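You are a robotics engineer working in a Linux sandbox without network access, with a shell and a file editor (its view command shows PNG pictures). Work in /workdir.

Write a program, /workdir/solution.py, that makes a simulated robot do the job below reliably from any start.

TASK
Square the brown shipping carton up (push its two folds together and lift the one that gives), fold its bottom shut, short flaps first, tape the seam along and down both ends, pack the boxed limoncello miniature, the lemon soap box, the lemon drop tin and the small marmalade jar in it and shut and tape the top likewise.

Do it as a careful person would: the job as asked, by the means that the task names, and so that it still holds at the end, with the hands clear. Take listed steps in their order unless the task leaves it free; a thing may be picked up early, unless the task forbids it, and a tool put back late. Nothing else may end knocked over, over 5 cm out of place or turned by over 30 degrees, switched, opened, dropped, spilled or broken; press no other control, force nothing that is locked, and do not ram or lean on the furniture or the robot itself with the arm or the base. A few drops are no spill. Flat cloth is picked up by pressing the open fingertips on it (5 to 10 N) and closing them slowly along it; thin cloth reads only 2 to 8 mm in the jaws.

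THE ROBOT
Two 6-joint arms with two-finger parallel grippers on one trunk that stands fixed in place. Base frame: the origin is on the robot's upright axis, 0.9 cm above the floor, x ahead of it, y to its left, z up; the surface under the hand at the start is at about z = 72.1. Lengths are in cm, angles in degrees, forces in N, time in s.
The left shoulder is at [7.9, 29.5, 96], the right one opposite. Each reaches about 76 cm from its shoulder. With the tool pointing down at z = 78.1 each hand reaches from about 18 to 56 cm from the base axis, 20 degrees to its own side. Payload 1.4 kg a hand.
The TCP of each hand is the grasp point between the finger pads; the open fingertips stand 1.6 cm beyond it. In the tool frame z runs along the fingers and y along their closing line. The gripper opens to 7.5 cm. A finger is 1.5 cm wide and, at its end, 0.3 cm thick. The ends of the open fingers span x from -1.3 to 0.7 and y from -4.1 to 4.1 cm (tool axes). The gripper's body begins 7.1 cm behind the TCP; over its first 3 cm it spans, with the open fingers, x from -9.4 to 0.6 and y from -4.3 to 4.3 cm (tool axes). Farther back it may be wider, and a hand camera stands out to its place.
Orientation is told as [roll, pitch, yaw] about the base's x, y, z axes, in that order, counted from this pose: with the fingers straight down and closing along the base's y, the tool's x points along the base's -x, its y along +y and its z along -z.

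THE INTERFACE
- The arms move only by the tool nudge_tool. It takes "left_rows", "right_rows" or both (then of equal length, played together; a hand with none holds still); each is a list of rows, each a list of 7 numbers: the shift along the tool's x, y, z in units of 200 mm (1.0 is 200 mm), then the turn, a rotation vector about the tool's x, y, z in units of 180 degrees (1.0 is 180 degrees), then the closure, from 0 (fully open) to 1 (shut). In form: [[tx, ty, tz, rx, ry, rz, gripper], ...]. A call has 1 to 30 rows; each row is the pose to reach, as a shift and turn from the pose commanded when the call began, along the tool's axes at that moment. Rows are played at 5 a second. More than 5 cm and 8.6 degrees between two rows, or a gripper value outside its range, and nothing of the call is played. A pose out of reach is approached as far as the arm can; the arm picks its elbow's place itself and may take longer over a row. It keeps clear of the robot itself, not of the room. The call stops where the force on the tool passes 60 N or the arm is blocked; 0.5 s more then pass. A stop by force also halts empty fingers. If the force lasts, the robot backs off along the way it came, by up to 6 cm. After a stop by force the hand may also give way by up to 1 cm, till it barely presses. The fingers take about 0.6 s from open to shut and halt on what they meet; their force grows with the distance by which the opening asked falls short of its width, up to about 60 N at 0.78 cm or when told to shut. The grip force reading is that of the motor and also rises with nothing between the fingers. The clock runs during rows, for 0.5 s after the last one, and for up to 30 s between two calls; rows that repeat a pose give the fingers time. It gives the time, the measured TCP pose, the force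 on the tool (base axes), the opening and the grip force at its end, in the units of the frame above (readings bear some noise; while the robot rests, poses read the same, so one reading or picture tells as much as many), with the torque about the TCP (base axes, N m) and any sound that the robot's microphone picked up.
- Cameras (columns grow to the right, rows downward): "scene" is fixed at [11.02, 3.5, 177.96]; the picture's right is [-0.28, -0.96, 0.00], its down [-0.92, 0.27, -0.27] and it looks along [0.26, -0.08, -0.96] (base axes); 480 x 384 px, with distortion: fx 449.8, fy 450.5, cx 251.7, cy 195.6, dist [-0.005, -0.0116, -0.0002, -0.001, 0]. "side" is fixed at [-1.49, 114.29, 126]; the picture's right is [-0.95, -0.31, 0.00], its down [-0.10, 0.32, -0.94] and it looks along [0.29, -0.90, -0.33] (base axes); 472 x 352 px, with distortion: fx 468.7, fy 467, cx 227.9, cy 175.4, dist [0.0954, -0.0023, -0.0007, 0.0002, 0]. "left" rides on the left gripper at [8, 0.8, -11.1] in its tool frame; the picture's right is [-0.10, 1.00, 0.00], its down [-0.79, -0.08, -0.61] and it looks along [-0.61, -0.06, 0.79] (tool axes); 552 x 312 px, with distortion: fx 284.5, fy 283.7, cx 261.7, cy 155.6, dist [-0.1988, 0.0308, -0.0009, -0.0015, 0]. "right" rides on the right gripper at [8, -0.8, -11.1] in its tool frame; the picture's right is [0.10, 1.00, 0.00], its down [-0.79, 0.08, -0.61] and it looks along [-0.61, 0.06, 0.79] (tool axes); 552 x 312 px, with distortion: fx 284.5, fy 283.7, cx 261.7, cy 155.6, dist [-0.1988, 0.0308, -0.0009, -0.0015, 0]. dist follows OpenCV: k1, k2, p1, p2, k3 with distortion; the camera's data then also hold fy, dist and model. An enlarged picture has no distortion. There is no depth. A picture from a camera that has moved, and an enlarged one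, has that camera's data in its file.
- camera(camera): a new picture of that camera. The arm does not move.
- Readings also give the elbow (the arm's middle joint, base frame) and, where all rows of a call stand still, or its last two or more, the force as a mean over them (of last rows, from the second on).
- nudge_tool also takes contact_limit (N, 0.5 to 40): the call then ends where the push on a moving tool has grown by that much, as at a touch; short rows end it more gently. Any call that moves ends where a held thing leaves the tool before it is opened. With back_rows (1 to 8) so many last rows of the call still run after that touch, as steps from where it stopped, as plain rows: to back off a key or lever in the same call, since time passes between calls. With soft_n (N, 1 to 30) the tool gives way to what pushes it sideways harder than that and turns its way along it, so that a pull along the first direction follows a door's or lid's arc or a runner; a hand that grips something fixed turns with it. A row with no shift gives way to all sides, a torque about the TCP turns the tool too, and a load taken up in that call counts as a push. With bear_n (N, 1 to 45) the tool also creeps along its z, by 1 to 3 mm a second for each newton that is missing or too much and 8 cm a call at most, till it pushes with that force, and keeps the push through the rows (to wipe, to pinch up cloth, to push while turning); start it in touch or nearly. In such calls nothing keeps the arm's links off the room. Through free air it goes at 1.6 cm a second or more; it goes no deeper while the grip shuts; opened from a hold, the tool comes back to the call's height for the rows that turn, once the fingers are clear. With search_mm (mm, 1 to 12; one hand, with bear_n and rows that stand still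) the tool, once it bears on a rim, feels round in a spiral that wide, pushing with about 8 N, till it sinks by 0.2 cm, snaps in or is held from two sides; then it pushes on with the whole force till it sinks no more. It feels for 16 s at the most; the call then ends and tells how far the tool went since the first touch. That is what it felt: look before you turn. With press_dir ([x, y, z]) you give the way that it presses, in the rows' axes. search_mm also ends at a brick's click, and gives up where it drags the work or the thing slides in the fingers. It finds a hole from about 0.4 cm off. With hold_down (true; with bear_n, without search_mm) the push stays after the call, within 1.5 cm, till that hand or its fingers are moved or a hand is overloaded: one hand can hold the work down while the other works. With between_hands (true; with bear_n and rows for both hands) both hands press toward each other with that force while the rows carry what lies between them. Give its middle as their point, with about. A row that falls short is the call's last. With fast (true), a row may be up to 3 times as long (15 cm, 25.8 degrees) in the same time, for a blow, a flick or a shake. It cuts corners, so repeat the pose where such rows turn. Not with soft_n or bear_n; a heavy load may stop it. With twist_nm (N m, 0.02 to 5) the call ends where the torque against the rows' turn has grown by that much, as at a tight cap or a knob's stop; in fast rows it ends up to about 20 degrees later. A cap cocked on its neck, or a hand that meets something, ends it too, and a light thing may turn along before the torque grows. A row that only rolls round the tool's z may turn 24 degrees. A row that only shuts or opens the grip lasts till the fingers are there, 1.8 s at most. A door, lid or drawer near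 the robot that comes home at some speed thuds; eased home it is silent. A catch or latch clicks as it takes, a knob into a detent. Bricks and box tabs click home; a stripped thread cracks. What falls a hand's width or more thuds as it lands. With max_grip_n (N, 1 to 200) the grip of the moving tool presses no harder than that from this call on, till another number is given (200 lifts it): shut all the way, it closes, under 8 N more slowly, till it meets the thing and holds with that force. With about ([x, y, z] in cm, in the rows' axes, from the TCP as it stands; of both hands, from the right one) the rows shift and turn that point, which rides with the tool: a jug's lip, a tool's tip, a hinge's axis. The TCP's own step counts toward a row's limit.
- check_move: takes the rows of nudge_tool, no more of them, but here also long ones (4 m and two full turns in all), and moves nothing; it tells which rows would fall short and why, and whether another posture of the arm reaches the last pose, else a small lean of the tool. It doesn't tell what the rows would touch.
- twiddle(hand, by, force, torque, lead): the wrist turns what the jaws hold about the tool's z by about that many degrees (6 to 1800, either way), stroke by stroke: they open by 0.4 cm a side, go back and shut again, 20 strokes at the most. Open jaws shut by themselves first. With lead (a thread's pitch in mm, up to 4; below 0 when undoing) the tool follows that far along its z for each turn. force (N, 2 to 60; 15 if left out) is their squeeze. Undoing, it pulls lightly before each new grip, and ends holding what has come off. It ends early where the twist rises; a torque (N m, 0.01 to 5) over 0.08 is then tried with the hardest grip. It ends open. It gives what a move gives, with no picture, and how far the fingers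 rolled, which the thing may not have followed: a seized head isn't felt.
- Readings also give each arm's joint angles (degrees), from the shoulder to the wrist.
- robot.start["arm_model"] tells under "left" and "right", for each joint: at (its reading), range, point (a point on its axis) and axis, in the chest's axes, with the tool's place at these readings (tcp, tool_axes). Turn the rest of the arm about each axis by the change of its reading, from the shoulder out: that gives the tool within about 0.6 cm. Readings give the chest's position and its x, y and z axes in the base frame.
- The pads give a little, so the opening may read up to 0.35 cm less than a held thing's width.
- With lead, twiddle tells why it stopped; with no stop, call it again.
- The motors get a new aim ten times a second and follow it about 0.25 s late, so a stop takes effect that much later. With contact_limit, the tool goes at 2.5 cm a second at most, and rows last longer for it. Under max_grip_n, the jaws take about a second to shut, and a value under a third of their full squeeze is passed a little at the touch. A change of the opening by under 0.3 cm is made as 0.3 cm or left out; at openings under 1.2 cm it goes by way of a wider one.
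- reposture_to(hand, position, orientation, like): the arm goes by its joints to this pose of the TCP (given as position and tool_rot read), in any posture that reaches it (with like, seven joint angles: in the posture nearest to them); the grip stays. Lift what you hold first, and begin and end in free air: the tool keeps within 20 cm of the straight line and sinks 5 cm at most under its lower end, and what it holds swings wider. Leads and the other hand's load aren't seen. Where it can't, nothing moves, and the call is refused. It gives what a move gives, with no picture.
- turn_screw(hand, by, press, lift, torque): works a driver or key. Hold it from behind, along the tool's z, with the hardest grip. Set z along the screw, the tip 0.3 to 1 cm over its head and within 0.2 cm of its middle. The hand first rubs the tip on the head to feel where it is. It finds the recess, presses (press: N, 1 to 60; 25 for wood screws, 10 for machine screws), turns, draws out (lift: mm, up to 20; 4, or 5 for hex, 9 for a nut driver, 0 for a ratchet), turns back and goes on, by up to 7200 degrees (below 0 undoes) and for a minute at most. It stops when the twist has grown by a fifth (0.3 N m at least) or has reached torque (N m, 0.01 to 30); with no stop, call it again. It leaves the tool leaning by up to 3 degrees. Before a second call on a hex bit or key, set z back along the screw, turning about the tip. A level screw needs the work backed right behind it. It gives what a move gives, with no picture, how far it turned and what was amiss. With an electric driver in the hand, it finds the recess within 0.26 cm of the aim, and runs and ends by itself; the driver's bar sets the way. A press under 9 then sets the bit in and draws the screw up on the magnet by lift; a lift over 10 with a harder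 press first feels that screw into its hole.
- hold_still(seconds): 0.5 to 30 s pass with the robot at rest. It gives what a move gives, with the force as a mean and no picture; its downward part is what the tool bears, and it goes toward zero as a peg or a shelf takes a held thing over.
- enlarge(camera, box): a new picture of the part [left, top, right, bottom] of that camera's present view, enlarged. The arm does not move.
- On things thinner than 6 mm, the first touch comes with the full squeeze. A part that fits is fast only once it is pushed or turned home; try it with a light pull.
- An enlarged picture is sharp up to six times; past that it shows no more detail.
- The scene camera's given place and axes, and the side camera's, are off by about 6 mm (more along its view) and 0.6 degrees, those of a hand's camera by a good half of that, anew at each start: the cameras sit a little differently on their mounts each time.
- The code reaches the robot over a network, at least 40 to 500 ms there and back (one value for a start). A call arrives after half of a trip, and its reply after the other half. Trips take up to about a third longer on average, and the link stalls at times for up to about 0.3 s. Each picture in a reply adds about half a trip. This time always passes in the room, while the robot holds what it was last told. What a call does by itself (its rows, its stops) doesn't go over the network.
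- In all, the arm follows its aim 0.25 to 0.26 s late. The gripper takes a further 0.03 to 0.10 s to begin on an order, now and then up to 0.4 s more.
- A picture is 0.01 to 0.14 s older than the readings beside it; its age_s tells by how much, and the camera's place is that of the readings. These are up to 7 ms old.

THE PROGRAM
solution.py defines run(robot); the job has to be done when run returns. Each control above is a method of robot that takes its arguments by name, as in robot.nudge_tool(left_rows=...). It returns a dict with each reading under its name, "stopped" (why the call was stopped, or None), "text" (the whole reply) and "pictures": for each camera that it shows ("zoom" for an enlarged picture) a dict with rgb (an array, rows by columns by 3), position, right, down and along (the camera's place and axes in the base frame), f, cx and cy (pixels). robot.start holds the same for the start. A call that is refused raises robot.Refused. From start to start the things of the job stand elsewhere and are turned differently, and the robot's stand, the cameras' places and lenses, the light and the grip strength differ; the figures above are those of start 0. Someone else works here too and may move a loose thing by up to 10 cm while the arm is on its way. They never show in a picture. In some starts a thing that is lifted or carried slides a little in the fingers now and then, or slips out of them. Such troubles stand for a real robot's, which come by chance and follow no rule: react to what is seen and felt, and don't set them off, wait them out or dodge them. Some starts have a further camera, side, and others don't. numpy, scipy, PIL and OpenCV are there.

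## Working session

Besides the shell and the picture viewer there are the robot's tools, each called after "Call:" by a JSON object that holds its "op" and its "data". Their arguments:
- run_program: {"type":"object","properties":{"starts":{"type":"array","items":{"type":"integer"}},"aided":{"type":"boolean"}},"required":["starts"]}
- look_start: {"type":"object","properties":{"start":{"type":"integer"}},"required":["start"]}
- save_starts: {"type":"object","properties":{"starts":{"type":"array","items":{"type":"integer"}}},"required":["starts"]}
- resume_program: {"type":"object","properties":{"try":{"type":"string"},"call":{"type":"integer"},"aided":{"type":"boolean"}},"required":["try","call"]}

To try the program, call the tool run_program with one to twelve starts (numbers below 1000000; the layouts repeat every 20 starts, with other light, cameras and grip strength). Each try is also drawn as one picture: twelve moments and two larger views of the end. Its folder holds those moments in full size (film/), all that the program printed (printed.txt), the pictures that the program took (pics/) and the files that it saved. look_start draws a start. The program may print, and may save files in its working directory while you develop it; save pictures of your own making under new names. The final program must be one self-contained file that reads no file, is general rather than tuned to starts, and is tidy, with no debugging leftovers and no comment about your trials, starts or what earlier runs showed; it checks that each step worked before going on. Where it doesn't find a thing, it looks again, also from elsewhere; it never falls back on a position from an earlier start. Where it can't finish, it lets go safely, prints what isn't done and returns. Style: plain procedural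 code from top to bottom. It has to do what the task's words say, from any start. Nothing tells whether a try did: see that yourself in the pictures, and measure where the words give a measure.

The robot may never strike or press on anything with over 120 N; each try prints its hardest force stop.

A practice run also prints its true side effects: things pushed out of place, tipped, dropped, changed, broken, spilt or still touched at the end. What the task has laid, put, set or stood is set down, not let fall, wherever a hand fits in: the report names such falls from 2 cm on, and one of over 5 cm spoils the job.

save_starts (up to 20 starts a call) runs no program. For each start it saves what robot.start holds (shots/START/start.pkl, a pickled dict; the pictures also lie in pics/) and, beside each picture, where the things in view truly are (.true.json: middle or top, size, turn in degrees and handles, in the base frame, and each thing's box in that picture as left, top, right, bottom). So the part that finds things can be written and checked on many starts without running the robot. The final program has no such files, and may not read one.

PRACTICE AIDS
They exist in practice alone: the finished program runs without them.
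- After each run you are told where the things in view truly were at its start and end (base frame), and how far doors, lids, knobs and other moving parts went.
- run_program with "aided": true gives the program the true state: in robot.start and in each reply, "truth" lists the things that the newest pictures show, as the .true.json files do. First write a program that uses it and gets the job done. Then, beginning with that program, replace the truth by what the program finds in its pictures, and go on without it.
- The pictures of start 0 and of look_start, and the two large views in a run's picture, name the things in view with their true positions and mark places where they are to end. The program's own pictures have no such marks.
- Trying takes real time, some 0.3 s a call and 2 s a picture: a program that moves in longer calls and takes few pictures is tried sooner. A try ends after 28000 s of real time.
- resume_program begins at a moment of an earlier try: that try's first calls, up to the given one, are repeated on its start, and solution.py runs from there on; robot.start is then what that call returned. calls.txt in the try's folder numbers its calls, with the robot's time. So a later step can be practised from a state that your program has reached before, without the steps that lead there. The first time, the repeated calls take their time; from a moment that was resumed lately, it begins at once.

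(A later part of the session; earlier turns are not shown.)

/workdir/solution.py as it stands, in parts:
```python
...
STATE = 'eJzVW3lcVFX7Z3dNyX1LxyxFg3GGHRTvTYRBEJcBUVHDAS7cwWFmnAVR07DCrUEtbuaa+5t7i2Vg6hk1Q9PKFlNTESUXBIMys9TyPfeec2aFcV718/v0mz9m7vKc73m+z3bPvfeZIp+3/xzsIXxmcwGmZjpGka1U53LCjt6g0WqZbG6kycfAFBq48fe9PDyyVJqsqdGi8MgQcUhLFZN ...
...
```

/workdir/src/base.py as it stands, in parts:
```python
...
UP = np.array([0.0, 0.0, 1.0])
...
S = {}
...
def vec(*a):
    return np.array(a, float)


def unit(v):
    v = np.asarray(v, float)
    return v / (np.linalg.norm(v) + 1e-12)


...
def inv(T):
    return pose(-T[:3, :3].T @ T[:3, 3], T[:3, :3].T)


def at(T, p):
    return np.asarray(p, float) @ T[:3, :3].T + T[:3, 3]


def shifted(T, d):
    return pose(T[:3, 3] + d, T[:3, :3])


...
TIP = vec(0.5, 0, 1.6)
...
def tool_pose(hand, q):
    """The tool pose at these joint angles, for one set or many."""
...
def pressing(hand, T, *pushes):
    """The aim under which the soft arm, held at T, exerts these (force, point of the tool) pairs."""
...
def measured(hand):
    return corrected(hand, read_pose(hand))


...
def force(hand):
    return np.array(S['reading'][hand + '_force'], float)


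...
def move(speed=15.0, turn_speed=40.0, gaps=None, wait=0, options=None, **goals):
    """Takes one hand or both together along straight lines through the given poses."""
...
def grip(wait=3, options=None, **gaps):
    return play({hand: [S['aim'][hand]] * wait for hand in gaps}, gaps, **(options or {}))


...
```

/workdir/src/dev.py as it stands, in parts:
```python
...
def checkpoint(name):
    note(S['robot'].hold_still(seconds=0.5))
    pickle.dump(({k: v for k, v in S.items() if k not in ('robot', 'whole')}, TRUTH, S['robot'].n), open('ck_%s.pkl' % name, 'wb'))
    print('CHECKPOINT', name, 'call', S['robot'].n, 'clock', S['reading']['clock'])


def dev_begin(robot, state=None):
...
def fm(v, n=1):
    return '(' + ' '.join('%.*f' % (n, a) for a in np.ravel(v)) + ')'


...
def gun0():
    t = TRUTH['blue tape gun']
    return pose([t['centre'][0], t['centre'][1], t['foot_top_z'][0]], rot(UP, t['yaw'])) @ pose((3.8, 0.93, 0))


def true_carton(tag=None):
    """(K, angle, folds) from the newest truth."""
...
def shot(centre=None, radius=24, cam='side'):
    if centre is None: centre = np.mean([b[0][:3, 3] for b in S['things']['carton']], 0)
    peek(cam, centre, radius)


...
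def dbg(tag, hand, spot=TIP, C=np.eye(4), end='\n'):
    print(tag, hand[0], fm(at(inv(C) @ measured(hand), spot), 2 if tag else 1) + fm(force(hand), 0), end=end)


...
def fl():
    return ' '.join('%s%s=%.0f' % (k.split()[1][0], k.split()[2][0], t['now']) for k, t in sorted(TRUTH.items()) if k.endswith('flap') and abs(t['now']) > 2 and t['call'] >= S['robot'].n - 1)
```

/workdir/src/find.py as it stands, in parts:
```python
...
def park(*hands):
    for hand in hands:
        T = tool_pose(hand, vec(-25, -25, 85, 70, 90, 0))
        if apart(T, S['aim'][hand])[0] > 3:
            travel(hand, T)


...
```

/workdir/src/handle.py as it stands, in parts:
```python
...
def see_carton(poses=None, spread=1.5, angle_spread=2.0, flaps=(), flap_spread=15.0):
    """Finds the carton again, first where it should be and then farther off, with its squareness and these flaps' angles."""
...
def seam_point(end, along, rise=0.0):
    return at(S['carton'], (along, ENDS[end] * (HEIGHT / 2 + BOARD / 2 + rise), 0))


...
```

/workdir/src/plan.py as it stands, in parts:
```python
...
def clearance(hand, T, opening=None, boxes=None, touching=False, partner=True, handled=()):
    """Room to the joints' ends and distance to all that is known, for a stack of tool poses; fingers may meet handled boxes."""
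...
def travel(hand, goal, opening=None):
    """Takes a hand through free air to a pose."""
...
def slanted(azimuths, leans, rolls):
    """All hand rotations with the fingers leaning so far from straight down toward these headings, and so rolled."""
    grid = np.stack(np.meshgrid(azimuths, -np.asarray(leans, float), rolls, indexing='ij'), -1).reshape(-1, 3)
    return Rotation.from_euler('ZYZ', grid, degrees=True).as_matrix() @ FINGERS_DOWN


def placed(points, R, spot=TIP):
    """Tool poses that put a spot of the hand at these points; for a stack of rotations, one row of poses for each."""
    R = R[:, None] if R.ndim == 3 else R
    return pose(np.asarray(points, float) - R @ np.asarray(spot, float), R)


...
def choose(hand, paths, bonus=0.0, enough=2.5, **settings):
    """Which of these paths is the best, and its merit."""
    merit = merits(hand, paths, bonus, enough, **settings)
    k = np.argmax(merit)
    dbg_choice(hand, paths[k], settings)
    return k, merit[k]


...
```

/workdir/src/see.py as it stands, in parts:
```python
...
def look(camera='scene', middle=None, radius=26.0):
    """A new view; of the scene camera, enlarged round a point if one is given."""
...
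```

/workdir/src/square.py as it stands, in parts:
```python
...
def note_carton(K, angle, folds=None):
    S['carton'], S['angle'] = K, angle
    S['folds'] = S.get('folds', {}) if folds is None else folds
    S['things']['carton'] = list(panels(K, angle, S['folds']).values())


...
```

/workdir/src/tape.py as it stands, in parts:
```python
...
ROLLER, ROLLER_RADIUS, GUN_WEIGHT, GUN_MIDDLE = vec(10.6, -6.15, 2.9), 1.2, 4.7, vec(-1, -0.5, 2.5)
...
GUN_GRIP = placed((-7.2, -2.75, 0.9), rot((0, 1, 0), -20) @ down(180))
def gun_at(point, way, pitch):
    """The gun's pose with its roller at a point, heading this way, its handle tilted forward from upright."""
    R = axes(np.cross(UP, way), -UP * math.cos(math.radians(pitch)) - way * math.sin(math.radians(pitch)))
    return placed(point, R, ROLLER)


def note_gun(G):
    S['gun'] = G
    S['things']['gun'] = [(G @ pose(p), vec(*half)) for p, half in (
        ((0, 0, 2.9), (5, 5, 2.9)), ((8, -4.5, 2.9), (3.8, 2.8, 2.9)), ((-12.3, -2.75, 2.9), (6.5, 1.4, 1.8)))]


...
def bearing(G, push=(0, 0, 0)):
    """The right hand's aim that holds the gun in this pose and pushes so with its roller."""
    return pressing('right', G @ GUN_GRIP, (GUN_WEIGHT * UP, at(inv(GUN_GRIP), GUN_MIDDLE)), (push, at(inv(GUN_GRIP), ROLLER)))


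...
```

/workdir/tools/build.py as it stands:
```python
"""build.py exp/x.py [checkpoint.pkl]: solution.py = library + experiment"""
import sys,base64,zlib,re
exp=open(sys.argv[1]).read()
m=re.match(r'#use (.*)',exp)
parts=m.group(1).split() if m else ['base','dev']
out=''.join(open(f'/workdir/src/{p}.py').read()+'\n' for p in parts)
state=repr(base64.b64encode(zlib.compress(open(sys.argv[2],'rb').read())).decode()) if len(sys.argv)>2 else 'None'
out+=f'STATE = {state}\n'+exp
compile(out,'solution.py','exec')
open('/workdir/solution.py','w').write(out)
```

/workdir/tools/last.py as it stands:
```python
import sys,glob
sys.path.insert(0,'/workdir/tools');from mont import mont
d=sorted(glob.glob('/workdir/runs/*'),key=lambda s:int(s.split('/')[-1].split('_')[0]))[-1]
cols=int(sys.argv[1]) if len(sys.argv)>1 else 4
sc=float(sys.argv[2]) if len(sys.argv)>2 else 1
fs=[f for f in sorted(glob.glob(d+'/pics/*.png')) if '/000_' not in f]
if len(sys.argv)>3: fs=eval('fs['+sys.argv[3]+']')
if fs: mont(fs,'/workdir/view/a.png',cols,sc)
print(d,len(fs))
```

Call:
{"op": "resume_program", "data": {"try": "045_start15", "call": 272, "aided": true}}

```text
start 15: the program ran to its end; ended at 747 s after 30 calls; force stops 0; side effects: order carton back bottom is still touched; order carton front bottom is still touched; order gun is still touched; picture: runs/046_start15/film.png
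truly, at the start (base frame, cm): brown shipping carton middle [49.6, -11.7, 72.2], turned -96.0 degrees; boxed limoncello miniature middle [62.2, 21.3, 74.7], turned 172.0 degrees; brown shipping carton inside top [45.1, -11.2, 79.9], turned -96.0 degrees; lemon soap box middle [63.9, 29.9, 74.3], turned 172.0 degrees; lemon drop tin middle [64.5, 9.8, 74.2], turned 169.0 degrees; small marmalade jar middle [55.7, 11.5, 74.8], turned 169.0 degrees; brown shipping carton front bottom flap middle [40.7, -10.8, 72.2], turned to 0.0 degrees (shut 90.0, open 0.0); brown shipping carton back bottom flap middle [39.2, -25.7, 73.1], turned to 0.0 degrees (shut 90.0, open 0.0); brown shipping carton left bottom flap middle [41.5, -7.3, 72.8], turned to 0.0 degrees (shut 90.0, open 0.0); brown shipping carton back wall middle [48.0, -26.6, 73.1], turned to 178.0 degrees (shut 90.0, open 0.0); brown shipping carton left wall middle [49.9, -8.2, 72.8], turned to 2.0 degrees (shut 90.0, open 0.0); terracotta tile middle [45.8, 64.3, 72.5], turned -88.0 degrees; brown shipping carton front top flap middle [58.4, -12.6, 72.2], turned to 0.0 degrees (shut 90.0, open 0.0); brown shipping carton left top flap middle [58.4, -9.1, 72.8], turned to 0.0 degrees (shut 90.0, open 0.0); brown shipping carton back top flap middle [56.9, -27.5, 73.1], turned to 0.0 degrees (shut 90.0, open 0.0); folded blue t-shirt middle [65.2, 64.1, 77.2], turned -87.0 degrees
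truly, at the end (base frame, cm): brown shipping carton middle [41.5, -24.6, 84.7], turned -25.0 degrees; boxed limoncello miniature middle [62.2, 21.3, 74.7], turned 172.0 degrees; brown shipping carton inside top [44.8, -17.6, 89.1], turned -25.0 degrees; lemon soap box middle [63.9, 29.9, 74.3], turned 172.0 degrees; lemon drop tin middle [64.5, 9.8, 74.2], turned 169.0 degrees; small marmalade jar middle [55.7, 11.5, 74.8], turned 169.0 degrees; brown shipping carton back bottom flap middle [46.7, -14.3, 89.7], turned to 90.3 degrees (shut 90.0, open 0.0); brown shipping carton front bottom flap middle [43.1, -21.1, 89.7], turned to 90.3 degrees (shut 90.0, open 0.0); brown shipping carton left bottom flap middle [38.2, -14.6, 89.3], turned to 90.0 degrees (shut 90.0, open 0.0); blue tape gun middle [51.9, -21.3, 106.1], turned -27.0 degrees; brown shipping carton right bottom flap middle [51.6, -20.8, 89.3], turned to 90.0 degrees (shut 90.0, open 0.0); brown shipping carton back wall middle [48.4, -10.8, 84.7], turned to 91.4 degrees (shut 90.0, open 0.0); brown shipping carton left wall middle [34.8, -12.9, 84.7], turned to 88.6 degrees (shut 90.0, open 0.0); brown shipping carton right wall middle [55.1, -22.5, 84.7], turned to 88.6 degrees (shut 90.0, open 0.0); brown shipping carton back top flap middle [48.4, -10.8, 75.8], turned to 0.1 degrees (shut 90.0, open 0.0); brown shipping carton left top flap middle [34.8, -12.9, 76.2], turned to 0.0 degrees (shut 90.0, open 0.0)
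truly, parts that move: brown shipping carton front bottom flap turns from 90 (shut) to 0 (open) degrees: 0 at the start, -1.3 to 90.3 on the way, 90.3 at the end; brown shipping carton back bottom flap turns from 90 (shut) to 0 (open) degrees: 0 at the start, 0 to 90.3 on the way, 90.3 at the end; brown shipping carton left bottom flap turns from 90 (shut) to 0 (open) degrees: 0 at the start, 0 to 90 on the way, 90 at the end; brown shipping carton back wall turns from 90 (shut) to 0 (open) degrees: 178 at the start, 90 to 178 on the way, 91.4 at the end; brown shipping carton left wall turns from 90 (shut) to 0 (open) degrees: 2 at the start, 2 to 90 on the way, 88.6 at the end; brown shipping carton front top flap turns from 90 (shut) to 0 (open) degrees: 0 at the start, 0 to 0.9 on the way, 0.7 at the end; brown shipping carton left top flap turns from 90 (shut) to 0 (open) degrees: 0 at the start, 0 to 0 on the way, 0 at the end; brown shipping carton back top flap turns from 90 (shut) to 0 (open) degrees: 0 at the start, 0 to 1 on the way, 0.1 at the end
gun move 4 2 50
   choose r free 4.5 room 14 z (0.47 0.44 -0.77) q (-39 64 48 61 51 -79)
gun err (-0.5 -1.6 0.7) -1.0
[286] lift r (52.7 -56.2 80.2) err (-1.3 -0.4 -3.1) rot (-1 5 -0) F (0 1 -5) gap 2.18
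off roller (-15.6 -0.2 -4.7) F (0 -1 -4) bb=90 fb=90 lb=90 rb=90
CHECKPOINT gun call 292 clock 728.8
wall roller (-11.6 -0.3 -5.1) F (5 -1 -4) bb=90 fb=90 lb=90 rb=90
up roller (-11.7 -0.1 -1.6) F (3 -2 -4) bb=90 fb=90 lb=90 rb=90
   [297] heard: rip
edge roller (-11.7 0.8 -0.2) F (-2 0 -5) bb=90 fb=90 lb=90 rb=90
   [299] heard: rip
top roller (-7.3 0.7 0.9) F (1 -1 2) bb=90 fb=90 lb=90 rb=90
[301]  carton (44.9 -17.7 84.7) e az -25 z 0.00 fz -1.00 nz 0.00 ang 88.6  lb=90 bb=90 fb=90 rb=90
['blue tape gun']
CHECKPOINT top call 302 clock 746.6
```

```bash
cd /workdir && python3 tools/last.py 4 0.95 '1:'
```

```text
/workdir/runs/046_start15 11
```

View /workdir/view/a.png

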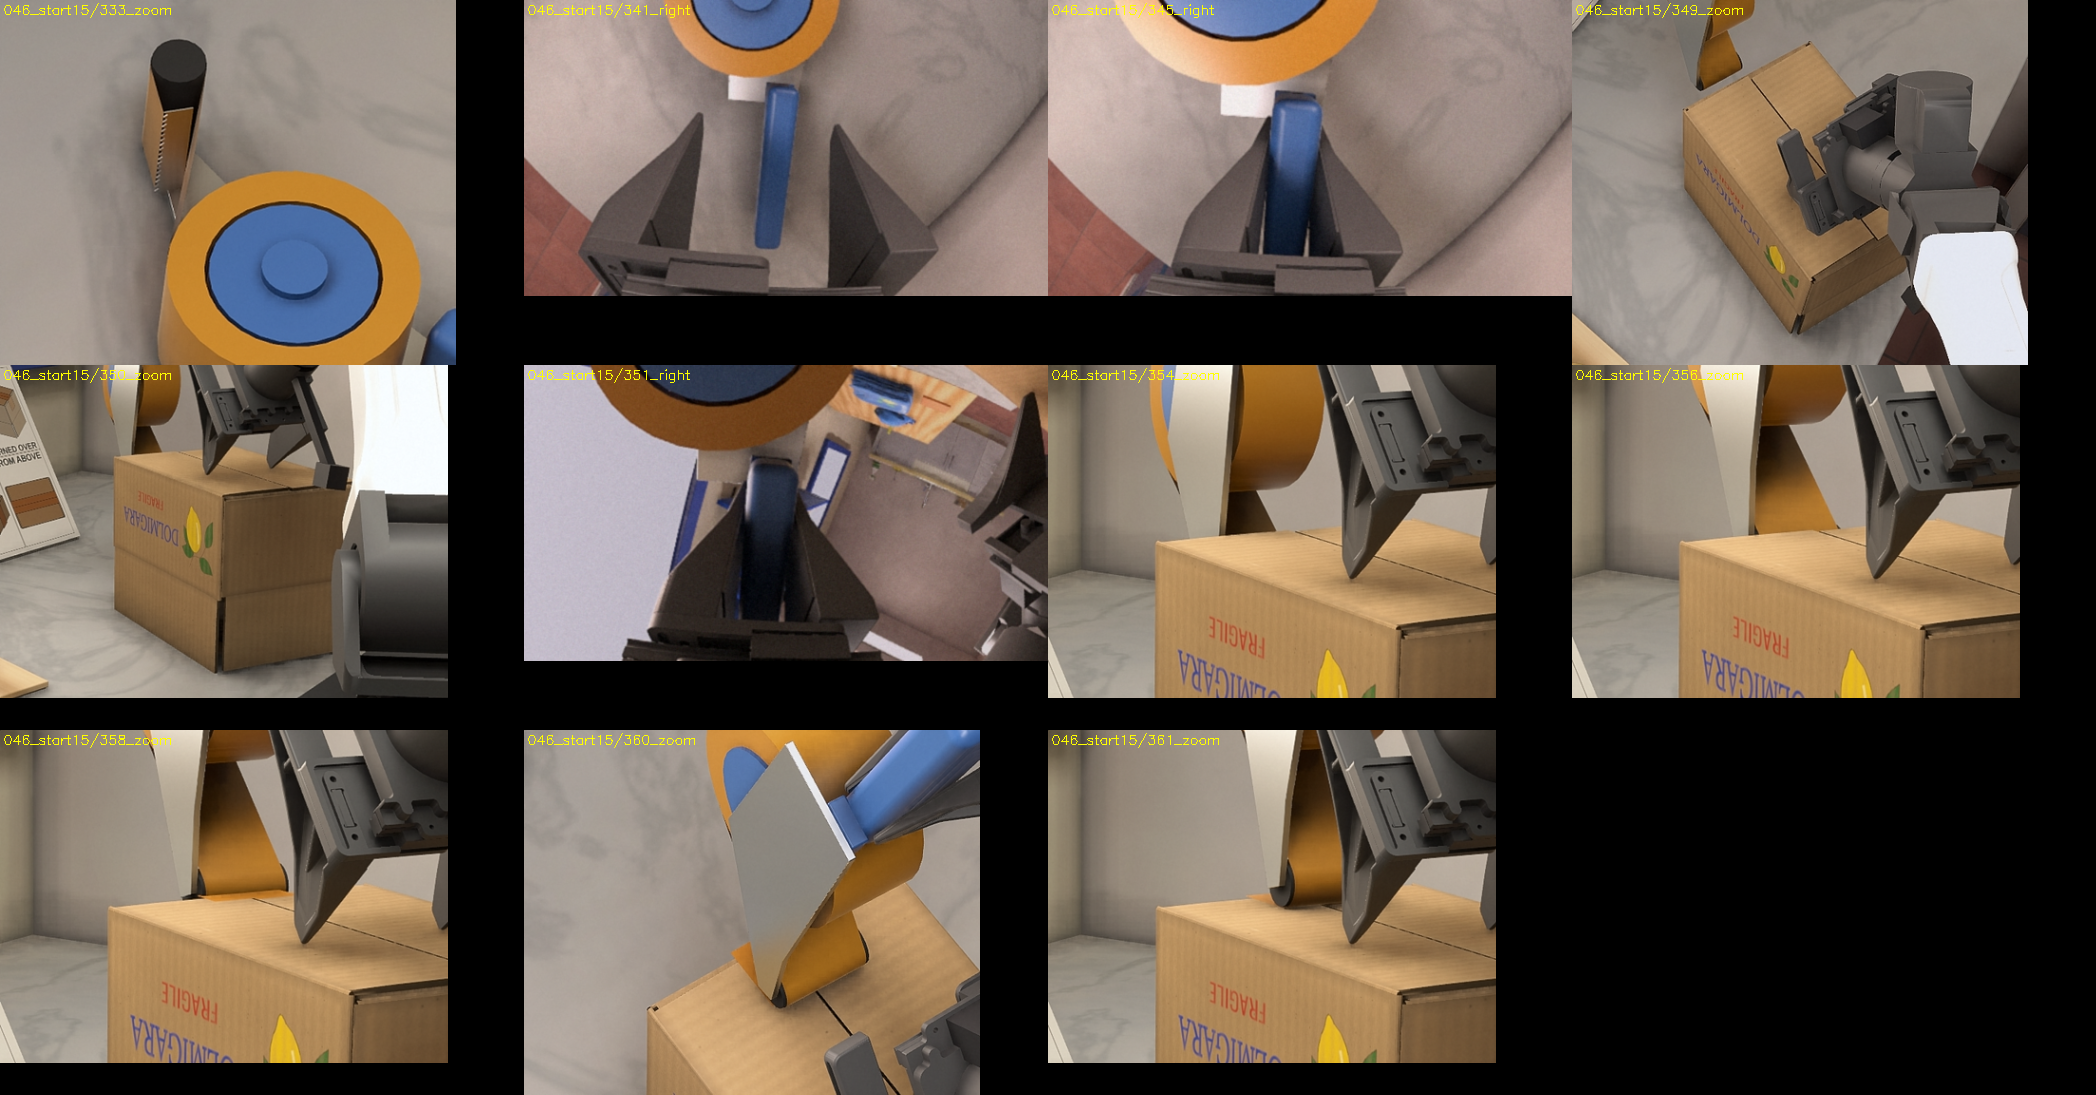

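```bash
cd /workdir && cat > exp/t2.py <<'EOF'
#use base plan see find square handle tape dev
def run(robot):
    robot=dev_begin(robot,STATE); S['whole']=look(); H=GUN_GRIP
    K=shifted(S['carton'],(-0.7,0.3,0)); note_carton(K,S['angle']); u=-K[:3,0]; top=seam_point('bottom',0); v=np.cross(UP,u)
    def Gp(s,z,th): return gun_at(top+u*s+UP*z,u,th)
    def A(s,z,th,F=vec(0,0,0)): return bearing(Gp(s,z,th),F)
    def rep(t):
        G=measured('right')@inv(H); d=at(G,ROLLER)-top
        print(t,'roller',fm([d@u,d@v,d[2]]),'pitch %.0f'%math.degrees(math.atan2(-G[:3,0]@u,-G[2,0])),'F',fm([force('right')@a for a in (u,v,UP)],0),fl())
    L=measured('left'); move(left=[L,shifted(L,5*u+6*UP),shifted(L,8*u+8*UP-8*v)],speed=8); look('left'); rep('free')
    turns=slanted(range(0,360,15),(20,30,40,50,60),range(0,360,20))
    mates=np.array([Gp(s,1.2,p)@H for s,p in ((-7,18),(-3,22),(2,28),(7,36),(12,48))]+[Gp(13,-5,52)@H])
    paths=np.concatenate([placed([top+u*s-6.3*v]*6,turns) for s in (-4,0,4)])
    T=paths[choose('left',paths,bonus=-2*paths[:,0,2,2],opening=0.1,touching=True,partner=mates)[0]][0]
    travel('left',shifted(T,3*UP),0.1); move(left=[T,pressing('left',T,(-8*UP,TIP)),pressing('left',T,(-18*UP,TIP))],speed=5,wait=2); dbg('hold','left',TIP,K)
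    for s,p in ((-2,24),(3,30),(8,38),(11,44)):
        move(right=A(s,1.2,p,-6*UP+2*u),speed=4,wait=1); rep(s)
    shot(top+6*u,14); shot(top+6*u,14,cam='scene'); true_carton(''); checkpoint('end')
    move(right=[A(11.35+1.2*math.sin(a),1.2*math.cos(a),52,4*(-u*math.sin(a)-UP*math.cos(a))+2*(u*math.cos(a)-UP*math.sin(a))) for a in np.radians([0,30,60,90])],speed=3,wait=2); rep('edge'); shot(top+12*u,12)
    move(right=A(12.55,-5.5,55,-4*u-2*UP),speed=3,wait=2); rep('down'); shot(top+12*u-3*UP,10); true_carton(''); checkpoint('down')
    for p in (45,35,25):
        move(right=A(12.55,-5.5,p,-4*u-2*UP),speed=3,wait=2); rep(p); shot(top+12*u-3*UP,10)
    move(right=A(16,-6,25),speed=3,wait=2); rep('off'); shot(top+12*u-3*UP,10); true_carton('')
    checkpoint('off')
EOF
python3 tools/build.py exp/t2.py runs/046_start15/ck_top.pkl && python3 tools/dry.py 15 v 2>&1 | grep -v roller | tail -12
```

```text
   choose l free 2.5 room 17 z (-0.00 -0.64 -0.77) q (34 54 52 49 58 31)
hold l (-8.39 4.78 10.13)(0 -0 -1)
CHECKPOINT end call 314 clock 0.0
CHECKPOINT down call 319 clock 0.0
CHECKPOINT off call 328 clock 0.0
dry ok
```

Call:
{"op": "resume_program", "data": {"try": "046_start15", "call": 302, "aided": true}}

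```text
start 15: the program ran to its end; ended at 801 s after 26 calls; force stops 0; side effects: order carton back bottom is still touched; order gun is still touched; picture: runs/047_start15/film.png
truly, at the start (base frame, cm): brown shipping carton middle [49.6, -11.7, 72.2], turned -96.0 degrees; boxed limoncello miniature middle [62.2, 21.3, 74.7], turned 172.0 degrees; brown shipping carton inside top [45.1, -11.2, 79.9], turned -96.0 degrees; lemon soap box middle [63.9, 29.9, 74.3], turned 172.0 degrees; lemon drop tin middle [64.5, 9.8, 74.2], turned 169.0 degrees; small marmalade jar middle [55.7, 11.5, 74.8], turned 169.0 degrees; brown shipping carton front bottom flap middle [40.7, -10.8, 72.2], turned to 0.0 degrees (shut 90.0, open 0.0); brown shipping carton back bottom flap middle [39.2, -25.7, 73.1], turned to 0.0 degrees (shut 90.0, open 0.0); brown shipping carton left bottom flap middle [41.5, -7.3, 72.8], turned to 0.0 degrees (shut 90.0, open 0.0); brown shipping carton back wall middle [48.0, -26.6, 73.1], turned to 178.0 degrees (shut 90.0, open 0.0); brown shipping carton left wall middle [49.9, -8.2, 72.8], turned to 2.0 degrees (shut 90.0, open 0.0); terracotta tile middle [45.8, 64.3, 72.5], turned -88.0 degrees; brown shipping carton front top flap middle [58.4, -12.6, 72.2], turned to 0.0 degrees (shut 90.0, open 0.0); brown shipping carton left top flap middle [58.4, -9.1, 72.8], turned to 0.0 degrees (shut 90.0, open 0.0); brown shipping carton back top flap middle [56.9, -27.5, 73.1], turned to 0.0 degrees (shut 90.0, open 0.0); folded blue t-shirt middle [65.2, 64.1, 77.2], turned -87.0 degrees
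truly, at the end (base frame, cm): brown shipping carton middle [42.5, -24.8, 84.7], turned -23.0 degrees; boxed limoncello miniature middle [62.2, 21.3, 74.7], turned 172.0 degrees; brown shipping carton inside top [45.5, -17.7, 89.1], turned -23.0 degrees; lemon soap box middle [63.9, 29.9, 74.3], turned 172.0 degrees; lemon drop tin middle [64.5, 9.8, 74.2], turned 169.0 degrees; small marmalade jar middle [55.7, 11.5, 74.8], turned 169.0 degrees; brown shipping carton back bottom flap middle [47.3, -14.3, 89.7], turned to 90.1 degrees (shut 90.0, open 0.0); blue tape gun middle [29.5, -9.5, 99.0], turned -22.0 degrees; brown shipping carton back wall middle [48.8, -10.8, 84.7], turned to 91.4 degrees (shut 90.0, open 0.0); brown shipping carton left bottom flap middle [38.9, -14.9, 89.3], turned to 89.9 degrees (shut 90.0, open 0.0); brown shipping carton front bottom flap middle [44.0, -21.2, 89.7], turned to 90.2 degrees (shut 90.0, open 0.0); brown shipping carton left wall middle [35.4, -13.3, 84.7], turned to 88.6 degrees (shut 90.0, open 0.0); brown shipping carton right bottom flap middle [52.5, -20.6, 89.3], turned to 89.9 degrees (shut 90.0, open 0.0); brown shipping carton back top flap middle [48.8, -10.8, 75.8], turned to 0.5 degrees (shut 90.0, open 0.0); brown shipping carton left top flap middle [35.4, -13.3, 76.2], turned to 0.0 degrees (shut 90.0, open 0.0); order board middle [61.8, 19.3, 72.4], turned 169.0 degrees
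truly, parts that move: brown shipping carton front bottom flap turns from 90 (shut) to 0 (open) degrees: 0 at the start, 0 to 90.3 on the way, 90.2 at the end; brown shipping carton back bottom flap turns from 90 (shut) to 0 (open) degrees: 0 at the start, 0 to 90.3 on the way, 90.1 at the end; brown shipping carton left bottom flap turns from 90 (shut) to 0 (open) degrees: 0 at the start, 0 to 90 on the way, 89.9 at the end; brown shipping carton back wall turns from 90 (shut) to 0 (open) degrees: 178 at the start, 91.4 to 178 on the way, 91.4 at the end; brown shipping carton left wall turns from 90 (shut) to 0 (open) degrees: 2 at the start, 2 to 88.6 on the way, 88.6 at the end; brown shipping carton front top flap turns from 90 (shut) to 0 (open) degrees: 0 at the start, 0 to 0 on the way, 0 at the end; brown shipping carton left top flap turns from 90 (shut) to 0 (open) degrees: 0 at the start, 0 to 0 on the way, 0 at the end; brown shipping carton back top flap turns from 90 (shut) to 0 (open) degrees: 0 at the start, 0 to 0.5 on the way, 0.5 at the end
free roller (-8.0 0.7 0.9) pitch 19 F (-1 -1 2) bb=90 fb=90 lb=90 rb=90
   choose l free 2.5 room 17 z (-0.00 -0.64 -0.77) q (34 54 52 49 58 31)
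hold l (-4.43 -4.75 6.11)(-2 2 15)
   [308] heard: rip, rip
-2 roller (-0.4 -0.4 1.0) pitch 22 F (-2 0 3) bb=90 fb=90 lb=90 rb=90
   [309] heard: rip, rip
3 roller (4.3 -0.5 1.0) pitch 28 F (-3 -1 3) bb=90 fb=90 lb=90 rb=90
   [310] heard: rip
8 roller (8.9 -0.5 1.1) pitch 37 F (-2 -0 2) bb=90 fb=90 lb=90 rb=90
   [311] heard: rip
11 roller (14.6 2.4 -4.1) pitch 37 F (-0 1 -5) bb=90 fb=90 lb=90 rb=90
[313]  carton (45.0 -17.7 84.7) e az -25 z -0.00 fz -1.00 nz -0.00 ang 88.6  bb=90 fb=90 lb=90 rb=90
CHECKPOINT end call 314 clock 775.5
edge roller (12.1 1.1 -1.0) pitch 52 F (3 0 -4) bb=90 fb=90 lb=90 rb=90
down roller (12.2 0.9 -6.2) pitch 55 F (3 1 -2) bb=90 fb=90 lb=90 rb=90
[318]  carton (45.0 -17.7 84.7) e az -25 z -0.00 fz -1.00 nz 0.00 ang 88.6  bb=90 fb=90 lb=90 rb=90
CHECKPOINT down call 319 clock 785.0
45 roller (12.2 0.9 -6.4) pitch 45 F (3 -1 -5) bb=90 fb=90 lb=90 rb=90
   [322] heard: snap
35 roller (12.2 0.6 -5.8) pitch 36 F (3 2 -4) bb=90 fb=90 lb=90 rb=90
25 roller (12.0 -0.8 -4.8) pitch 27 F (6 0 -2) bb=90 fb=90 lb=90 rb=90
off roller (15.6 -0.5 -5.5) pitch 26 F (-0 -1 -3) bb=90 fb=90 lb=90 rb=90
[327]  carton (45.7 -17.8 84.7) e az -23 z -0.00 fz -1.00 nz -0.00 ang 88.6  bb=90 fb=90 lb=90 rb=90
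CHECKPOINT off call 328 clock 800.7
```

```bash
cd /workdir && python3 tools/last.py 4 0.95 '1:'
```

```text
/workdir/runs/047_start15 9
```

View /workdir/view/a.png

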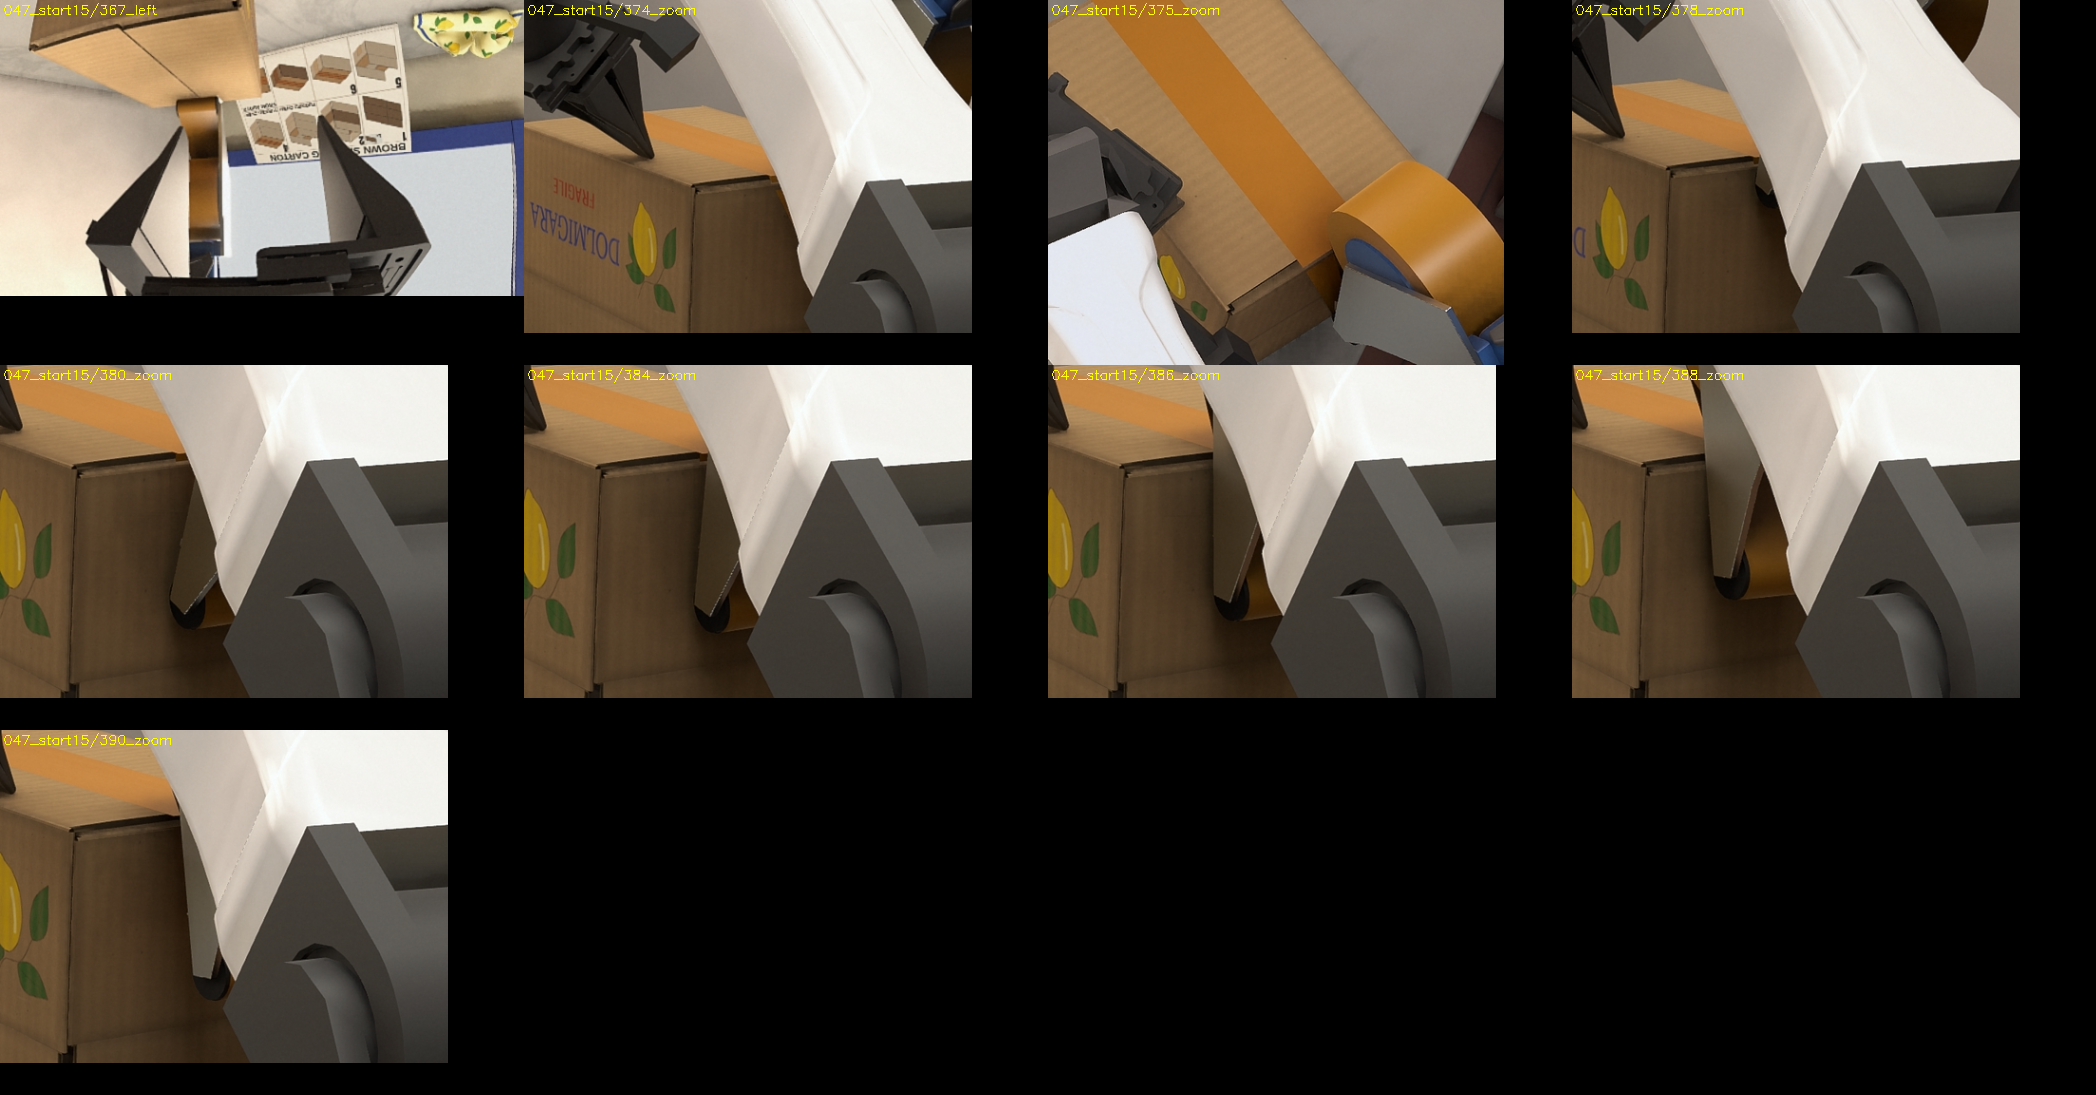

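```bash
cd /workdir && cat >> src/tape.py <<'EOF'


def lay_gun():
    """Lays the gun back where it was taken."""
    G = S['gun']
    travel('right', bearing(shifted(G, 7 * UP)))
    move(right=[bearing(shifted(G, 0.5 * UP)), G @ GUN_GRIP], speed=3, wait=2)
    grip(right=7)
    move(right=shifted(G, 7 * UP) @ GUN_GRIP, speed=8)
    S['held']['right'] = None
    note_gun(G)
EOF
cat >> src/dev.py <<'EOF'


def inspect(hand, target, normal, far=(18, 30)):
    q = np.random.default_rng(0).uniform((-60, -30, 25, -80, 10, -110), (85, 90, 160, 80, 170, 110), (400000, 6))
    T = tool_pose(hand, q)
    sight = target - T[:, :3, 3] - T[:, :3, :3] @ vec(8, 0, -11.1)
    d = np.linalg.norm(sight, axis=1)
    good = ((T[:, :3, :3] @ unit((-0.42, 0, 0.9)) * sight).sum(1) > 0.985 * d) & (d > far[0]) & (d < far[1])
    T, m = T[good], -(sight @ normal / d)[good]
    m[clearance(hand, T)[1] < 3.5] = -9
    travel(hand, T[np.argmax(m)], 7.5); look(hand)
EOF
cat > exp/t3.py <<'EOF'
#use base plan see find square handle tape dev
def run(robot):
    robot=dev_begin(robot,STATE); S['whole']=look(); H=GUN_GRIP
    L=measured('left'); move(left=[L,shifted(L,6*UP)],speed=8); park('left')
    lay_gun(); look('right'); print('gun err', fm((inv(S['gun']) @ gun0())[:3, 3])); park('right')
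    K=see_carton(); shot(radius=16); top=seam_point('bottom',0); e=K[:3,0]
    inspect('left',top-11*e-3*UP,-e); park('left')
    inspect('right',top+11*e-3*UP,e); park('right'); true_carton('')
    checkpoint('taped')
EOF
python3 tools/build.py exp/t3.py runs/047_start15/ck_off.pkl && python3 tools/dry.py 15 v 2>&1 | grep -v roller | tail -12
```

```text
gun err (9.1 44.2 11.1)
   seen (45.0 -17.4 83.9) az -26 (88.3) share 1.00 wide 0.0
CHECKPOINT taped call 347 clock 0.0
dry ok
```

Call:
{"op": "resume_program", "data": {"try": "047_start15", "call": 328, "aided": true}}

```text
start 15: the program ran to its end; ended at 859 s after 19 calls; force stops 0; side effects: none; picture: runs/048_start15/film.png
truly, at the start (base frame, cm): brown shipping carton middle [49.6, -11.7, 72.2], turned -96.0 degrees; boxed limoncello miniature middle [62.2, 21.3, 74.7], turned 172.0 degrees; brown shipping carton inside top [45.1, -11.2, 79.9], turned -96.0 degrees; lemon soap box middle [63.9, 29.9, 74.3], turned 172.0 degrees; lemon drop tin middle [64.5, 9.8, 74.2], turned 169.0 degrees; small marmalade jar middle [55.7, 11.5, 74.8], turned 169.0 degrees; brown shipping carton front bottom flap middle [40.7, -10.8, 72.2], turned to 0.0 degrees (shut 90.0, open 0.0); brown shipping carton back bottom flap middle [39.2, -25.7, 73.1], turned to 0.0 degrees (shut 90.0, open 0.0); brown shipping carton left bottom flap middle [41.5, -7.3, 72.8], turned to 0.0 degrees (shut 90.0, open 0.0); brown shipping carton back wall middle [48.0, -26.6, 73.1], turned to 178.0 degrees (shut 90.0, open 0.0); brown shipping carton left wall middle [49.9, -8.2, 72.8], turned to 2.0 degrees (shut 90.0, open 0.0); terracotta tile middle [45.8, 64.3, 72.5], turned -88.0 degrees; brown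 shipping carton front top flap middle [58.4, -12.6, 72.2], turned to 0.0 degrees (shut 90.0, open 0.0); brown shipping carton left top flap middle [58.4, -9.1, 72.8], turned to 0.0 degrees (shut 90.0, open 0.0); brown shipping carton back top flap middle [56.9, -27.5, 73.1], turned to 0.0 degrees (shut 90.0, open 0.0); folded blue t-shirt middle [65.2, 64.1, 77.2], turned -87.0 degrees
truly, at the end (base frame, cm): brown shipping carton middle [42.5, -24.6, 84.7], turned -24.0 degrees; boxed limoncello miniature middle [62.2, 21.3, 74.7], turned 172.0 degrees; brown shipping carton inside top [45.5, -17.6, 89.1], turned -24.0 degrees; lemon soap box middle [63.9, 29.9, 74.3], turned 172.0 degrees; lemon drop tin middle [64.5, 9.8, 74.2], turned 169.0 degrees; small marmalade jar middle [55.7, 11.5, 74.8], turned 169.0 degrees; brown shipping carton front bottom flap middle [44.0, -21.1, 89.7], turned to 90.2 degrees (shut 90.0, open 0.0); brown shipping carton left bottom flap middle [38.9, -14.8, 89.3], turned to 89.9 degrees (shut 90.0, open 0.0); brown shipping carton right bottom flap middle [52.5, -20.6, 89.3], turned to 89.9 degrees (shut 90.0, open 0.0); brown shipping carton back bottom flap middle [47.4, -14.2, 89.7], turned to 90.1 degrees (shut 90.0, open 0.0); brown shipping carton left wall middle [35.4, -13.2, 84.7], turned to 88.6 degrees (shut 90.0, open 0.0)
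truly, parts that move: brown shipping carton front bottom flap turns from 90 (shut) to 0 (open) degrees: 0 at the start, 0 to 90.3 on the way, 90.2 at the end; brown shipping carton back bottom flap turns from 90 (shut) to 0 (open) degrees: 0 at the start, 0 to 90.3 on the way, 90.1 at the end; brown shipping carton left bottom flap turns from 90 (shut) to 0 (open) degrees: 0 at the start, 0 to 90 on the way, 89.9 at the end; brown shipping carton back wall turns from 90 (shut) to 0 (open) degrees: 178 at the start, 91.4 to 178 on the way, 91.4 at the end; brown shipping carton left wall turns from 90 (shut) to 0 (open) degrees: 2 at the start, 2 to 88.6 on the way, 88.6 at the end; brown shipping carton front top flap turns from 90 (shut) to 0 (open) degrees: 0 at the start, 0 to 0.4 on the way, 0.4 at the end; brown shipping carton left top flap turns from 90 (shut) to 0 (open) degrees: 0 at the start, 0 to 0 on the way, 0 at the end; brown shipping carton back top flap turns from 90 (shut) to 0 (open) degrees: 0 at the start, 0 to 0.5 on the way, 0.5 at the end
gun err (-0.4 -0.5 0.7)
   seen (45.8 -17.5 83.9) az -23 (88.4) share 0.61 wide 0.0
[346]  carton (45.7 -17.7 84.6) e az -24 z -0.00 fz -1.00 nz -0.00 ang 88.6  bb=90 lb=90 fb=90 rb=90
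CHECKPOINT taped call 347 clock 858.3
```

```bash
cd /workdir && python3 tools/last.py 2 1.4 '2:'
```

```text
/workdir/runs/048_start15 4
```

View /workdir/view/a.png

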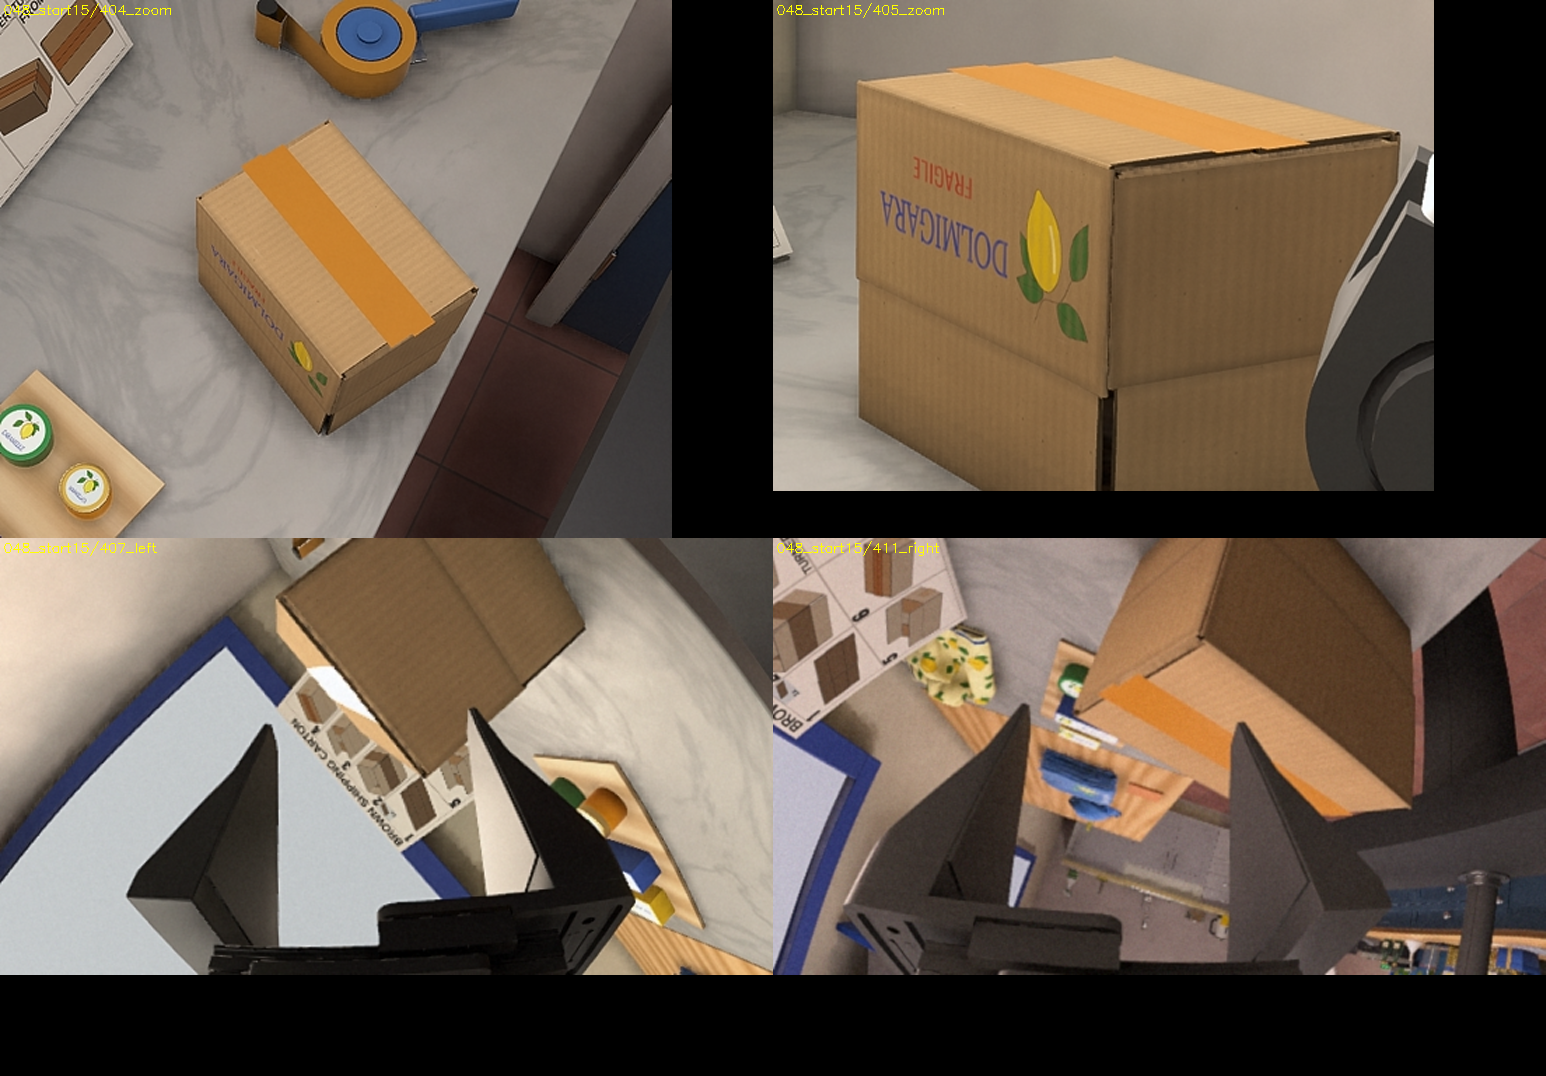

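```bash
cd /workdir && cat > exp/t4.py <<'EOF'
#use base plan see find square handle tape dev
def run(robot):
    robot=dev_begin(robot,STATE); S['whole']=look(); H=GUN_GRIP
    K=S['carton']; u=-K[:3,0]; top=seam_point('bottom',0); v=np.cross(UP,u)
    def Gp(s,z,th): return gun_at(top+u*s+UP*z-0.7*v,u,th)
    def A(s,z,th,F=vec(0,0,0)): return bearing(Gp(s,z,th),F)
    def rep(t):
        G=measured('right')@inv(H); d=at(G,ROLLER)-top
        print(t,'roller',fm([d@u,d@v,d[2]]),'pitch %.0f'%math.degrees(math.atan2(-G[:3,0]@u,-G[2,0])),'F',fm([force('right')@a for a in (u,v,UP)],0))
    move(left=pressing('left',measured('left'),(-28*UP,TIP)),speed=4,wait=2); dbg('hold','left',TIP,K)
    for p,F in ((55,4),(55,7),(67,4),(79,4),(91,4),(91,7)):
        move(right=A(12.55,-5,p,-F*u),speed=4,wait=1)
        move(right=A(12.55,-1.5,p,-F*u),speed=1.5,wait=3); rep((p,F))
        move(right=A(12.55,-5,p,-F*u),speed=1.5,wait=1)
    shot(top+12*u-3*UP,10); shot(top+12*u-3*UP,10,cam='scene'); true_carton('')
EOF
python3 tools/build.py exp/t4.py runs/047_start15/ck_down.pkl && python3 tools/dry.py 15 v 2>&1 | grep -v roller | tail -5
```

```text
  File "/workdir/solution.py", line 1170, in bearing
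    return pressing('right', G @ GUN_GRIP, (GUN_WEIGHT * UP, at(inv(GUN_GRIP), GUN_MIDDLE)), (push, at(inv(GUN_GRIP), ROLLER)))
  File "/workdir/solution.py", line 219, in pressing
    raise Failed('the %s hand cannot reach %s %s' % (hand, np.round(T[:3, 3]), np.round(q)))
<run_path>.Failed: the right hand cannot reach [20. -4. 95.] [ 91.  -8. 174. -65. 135. -61.]
```

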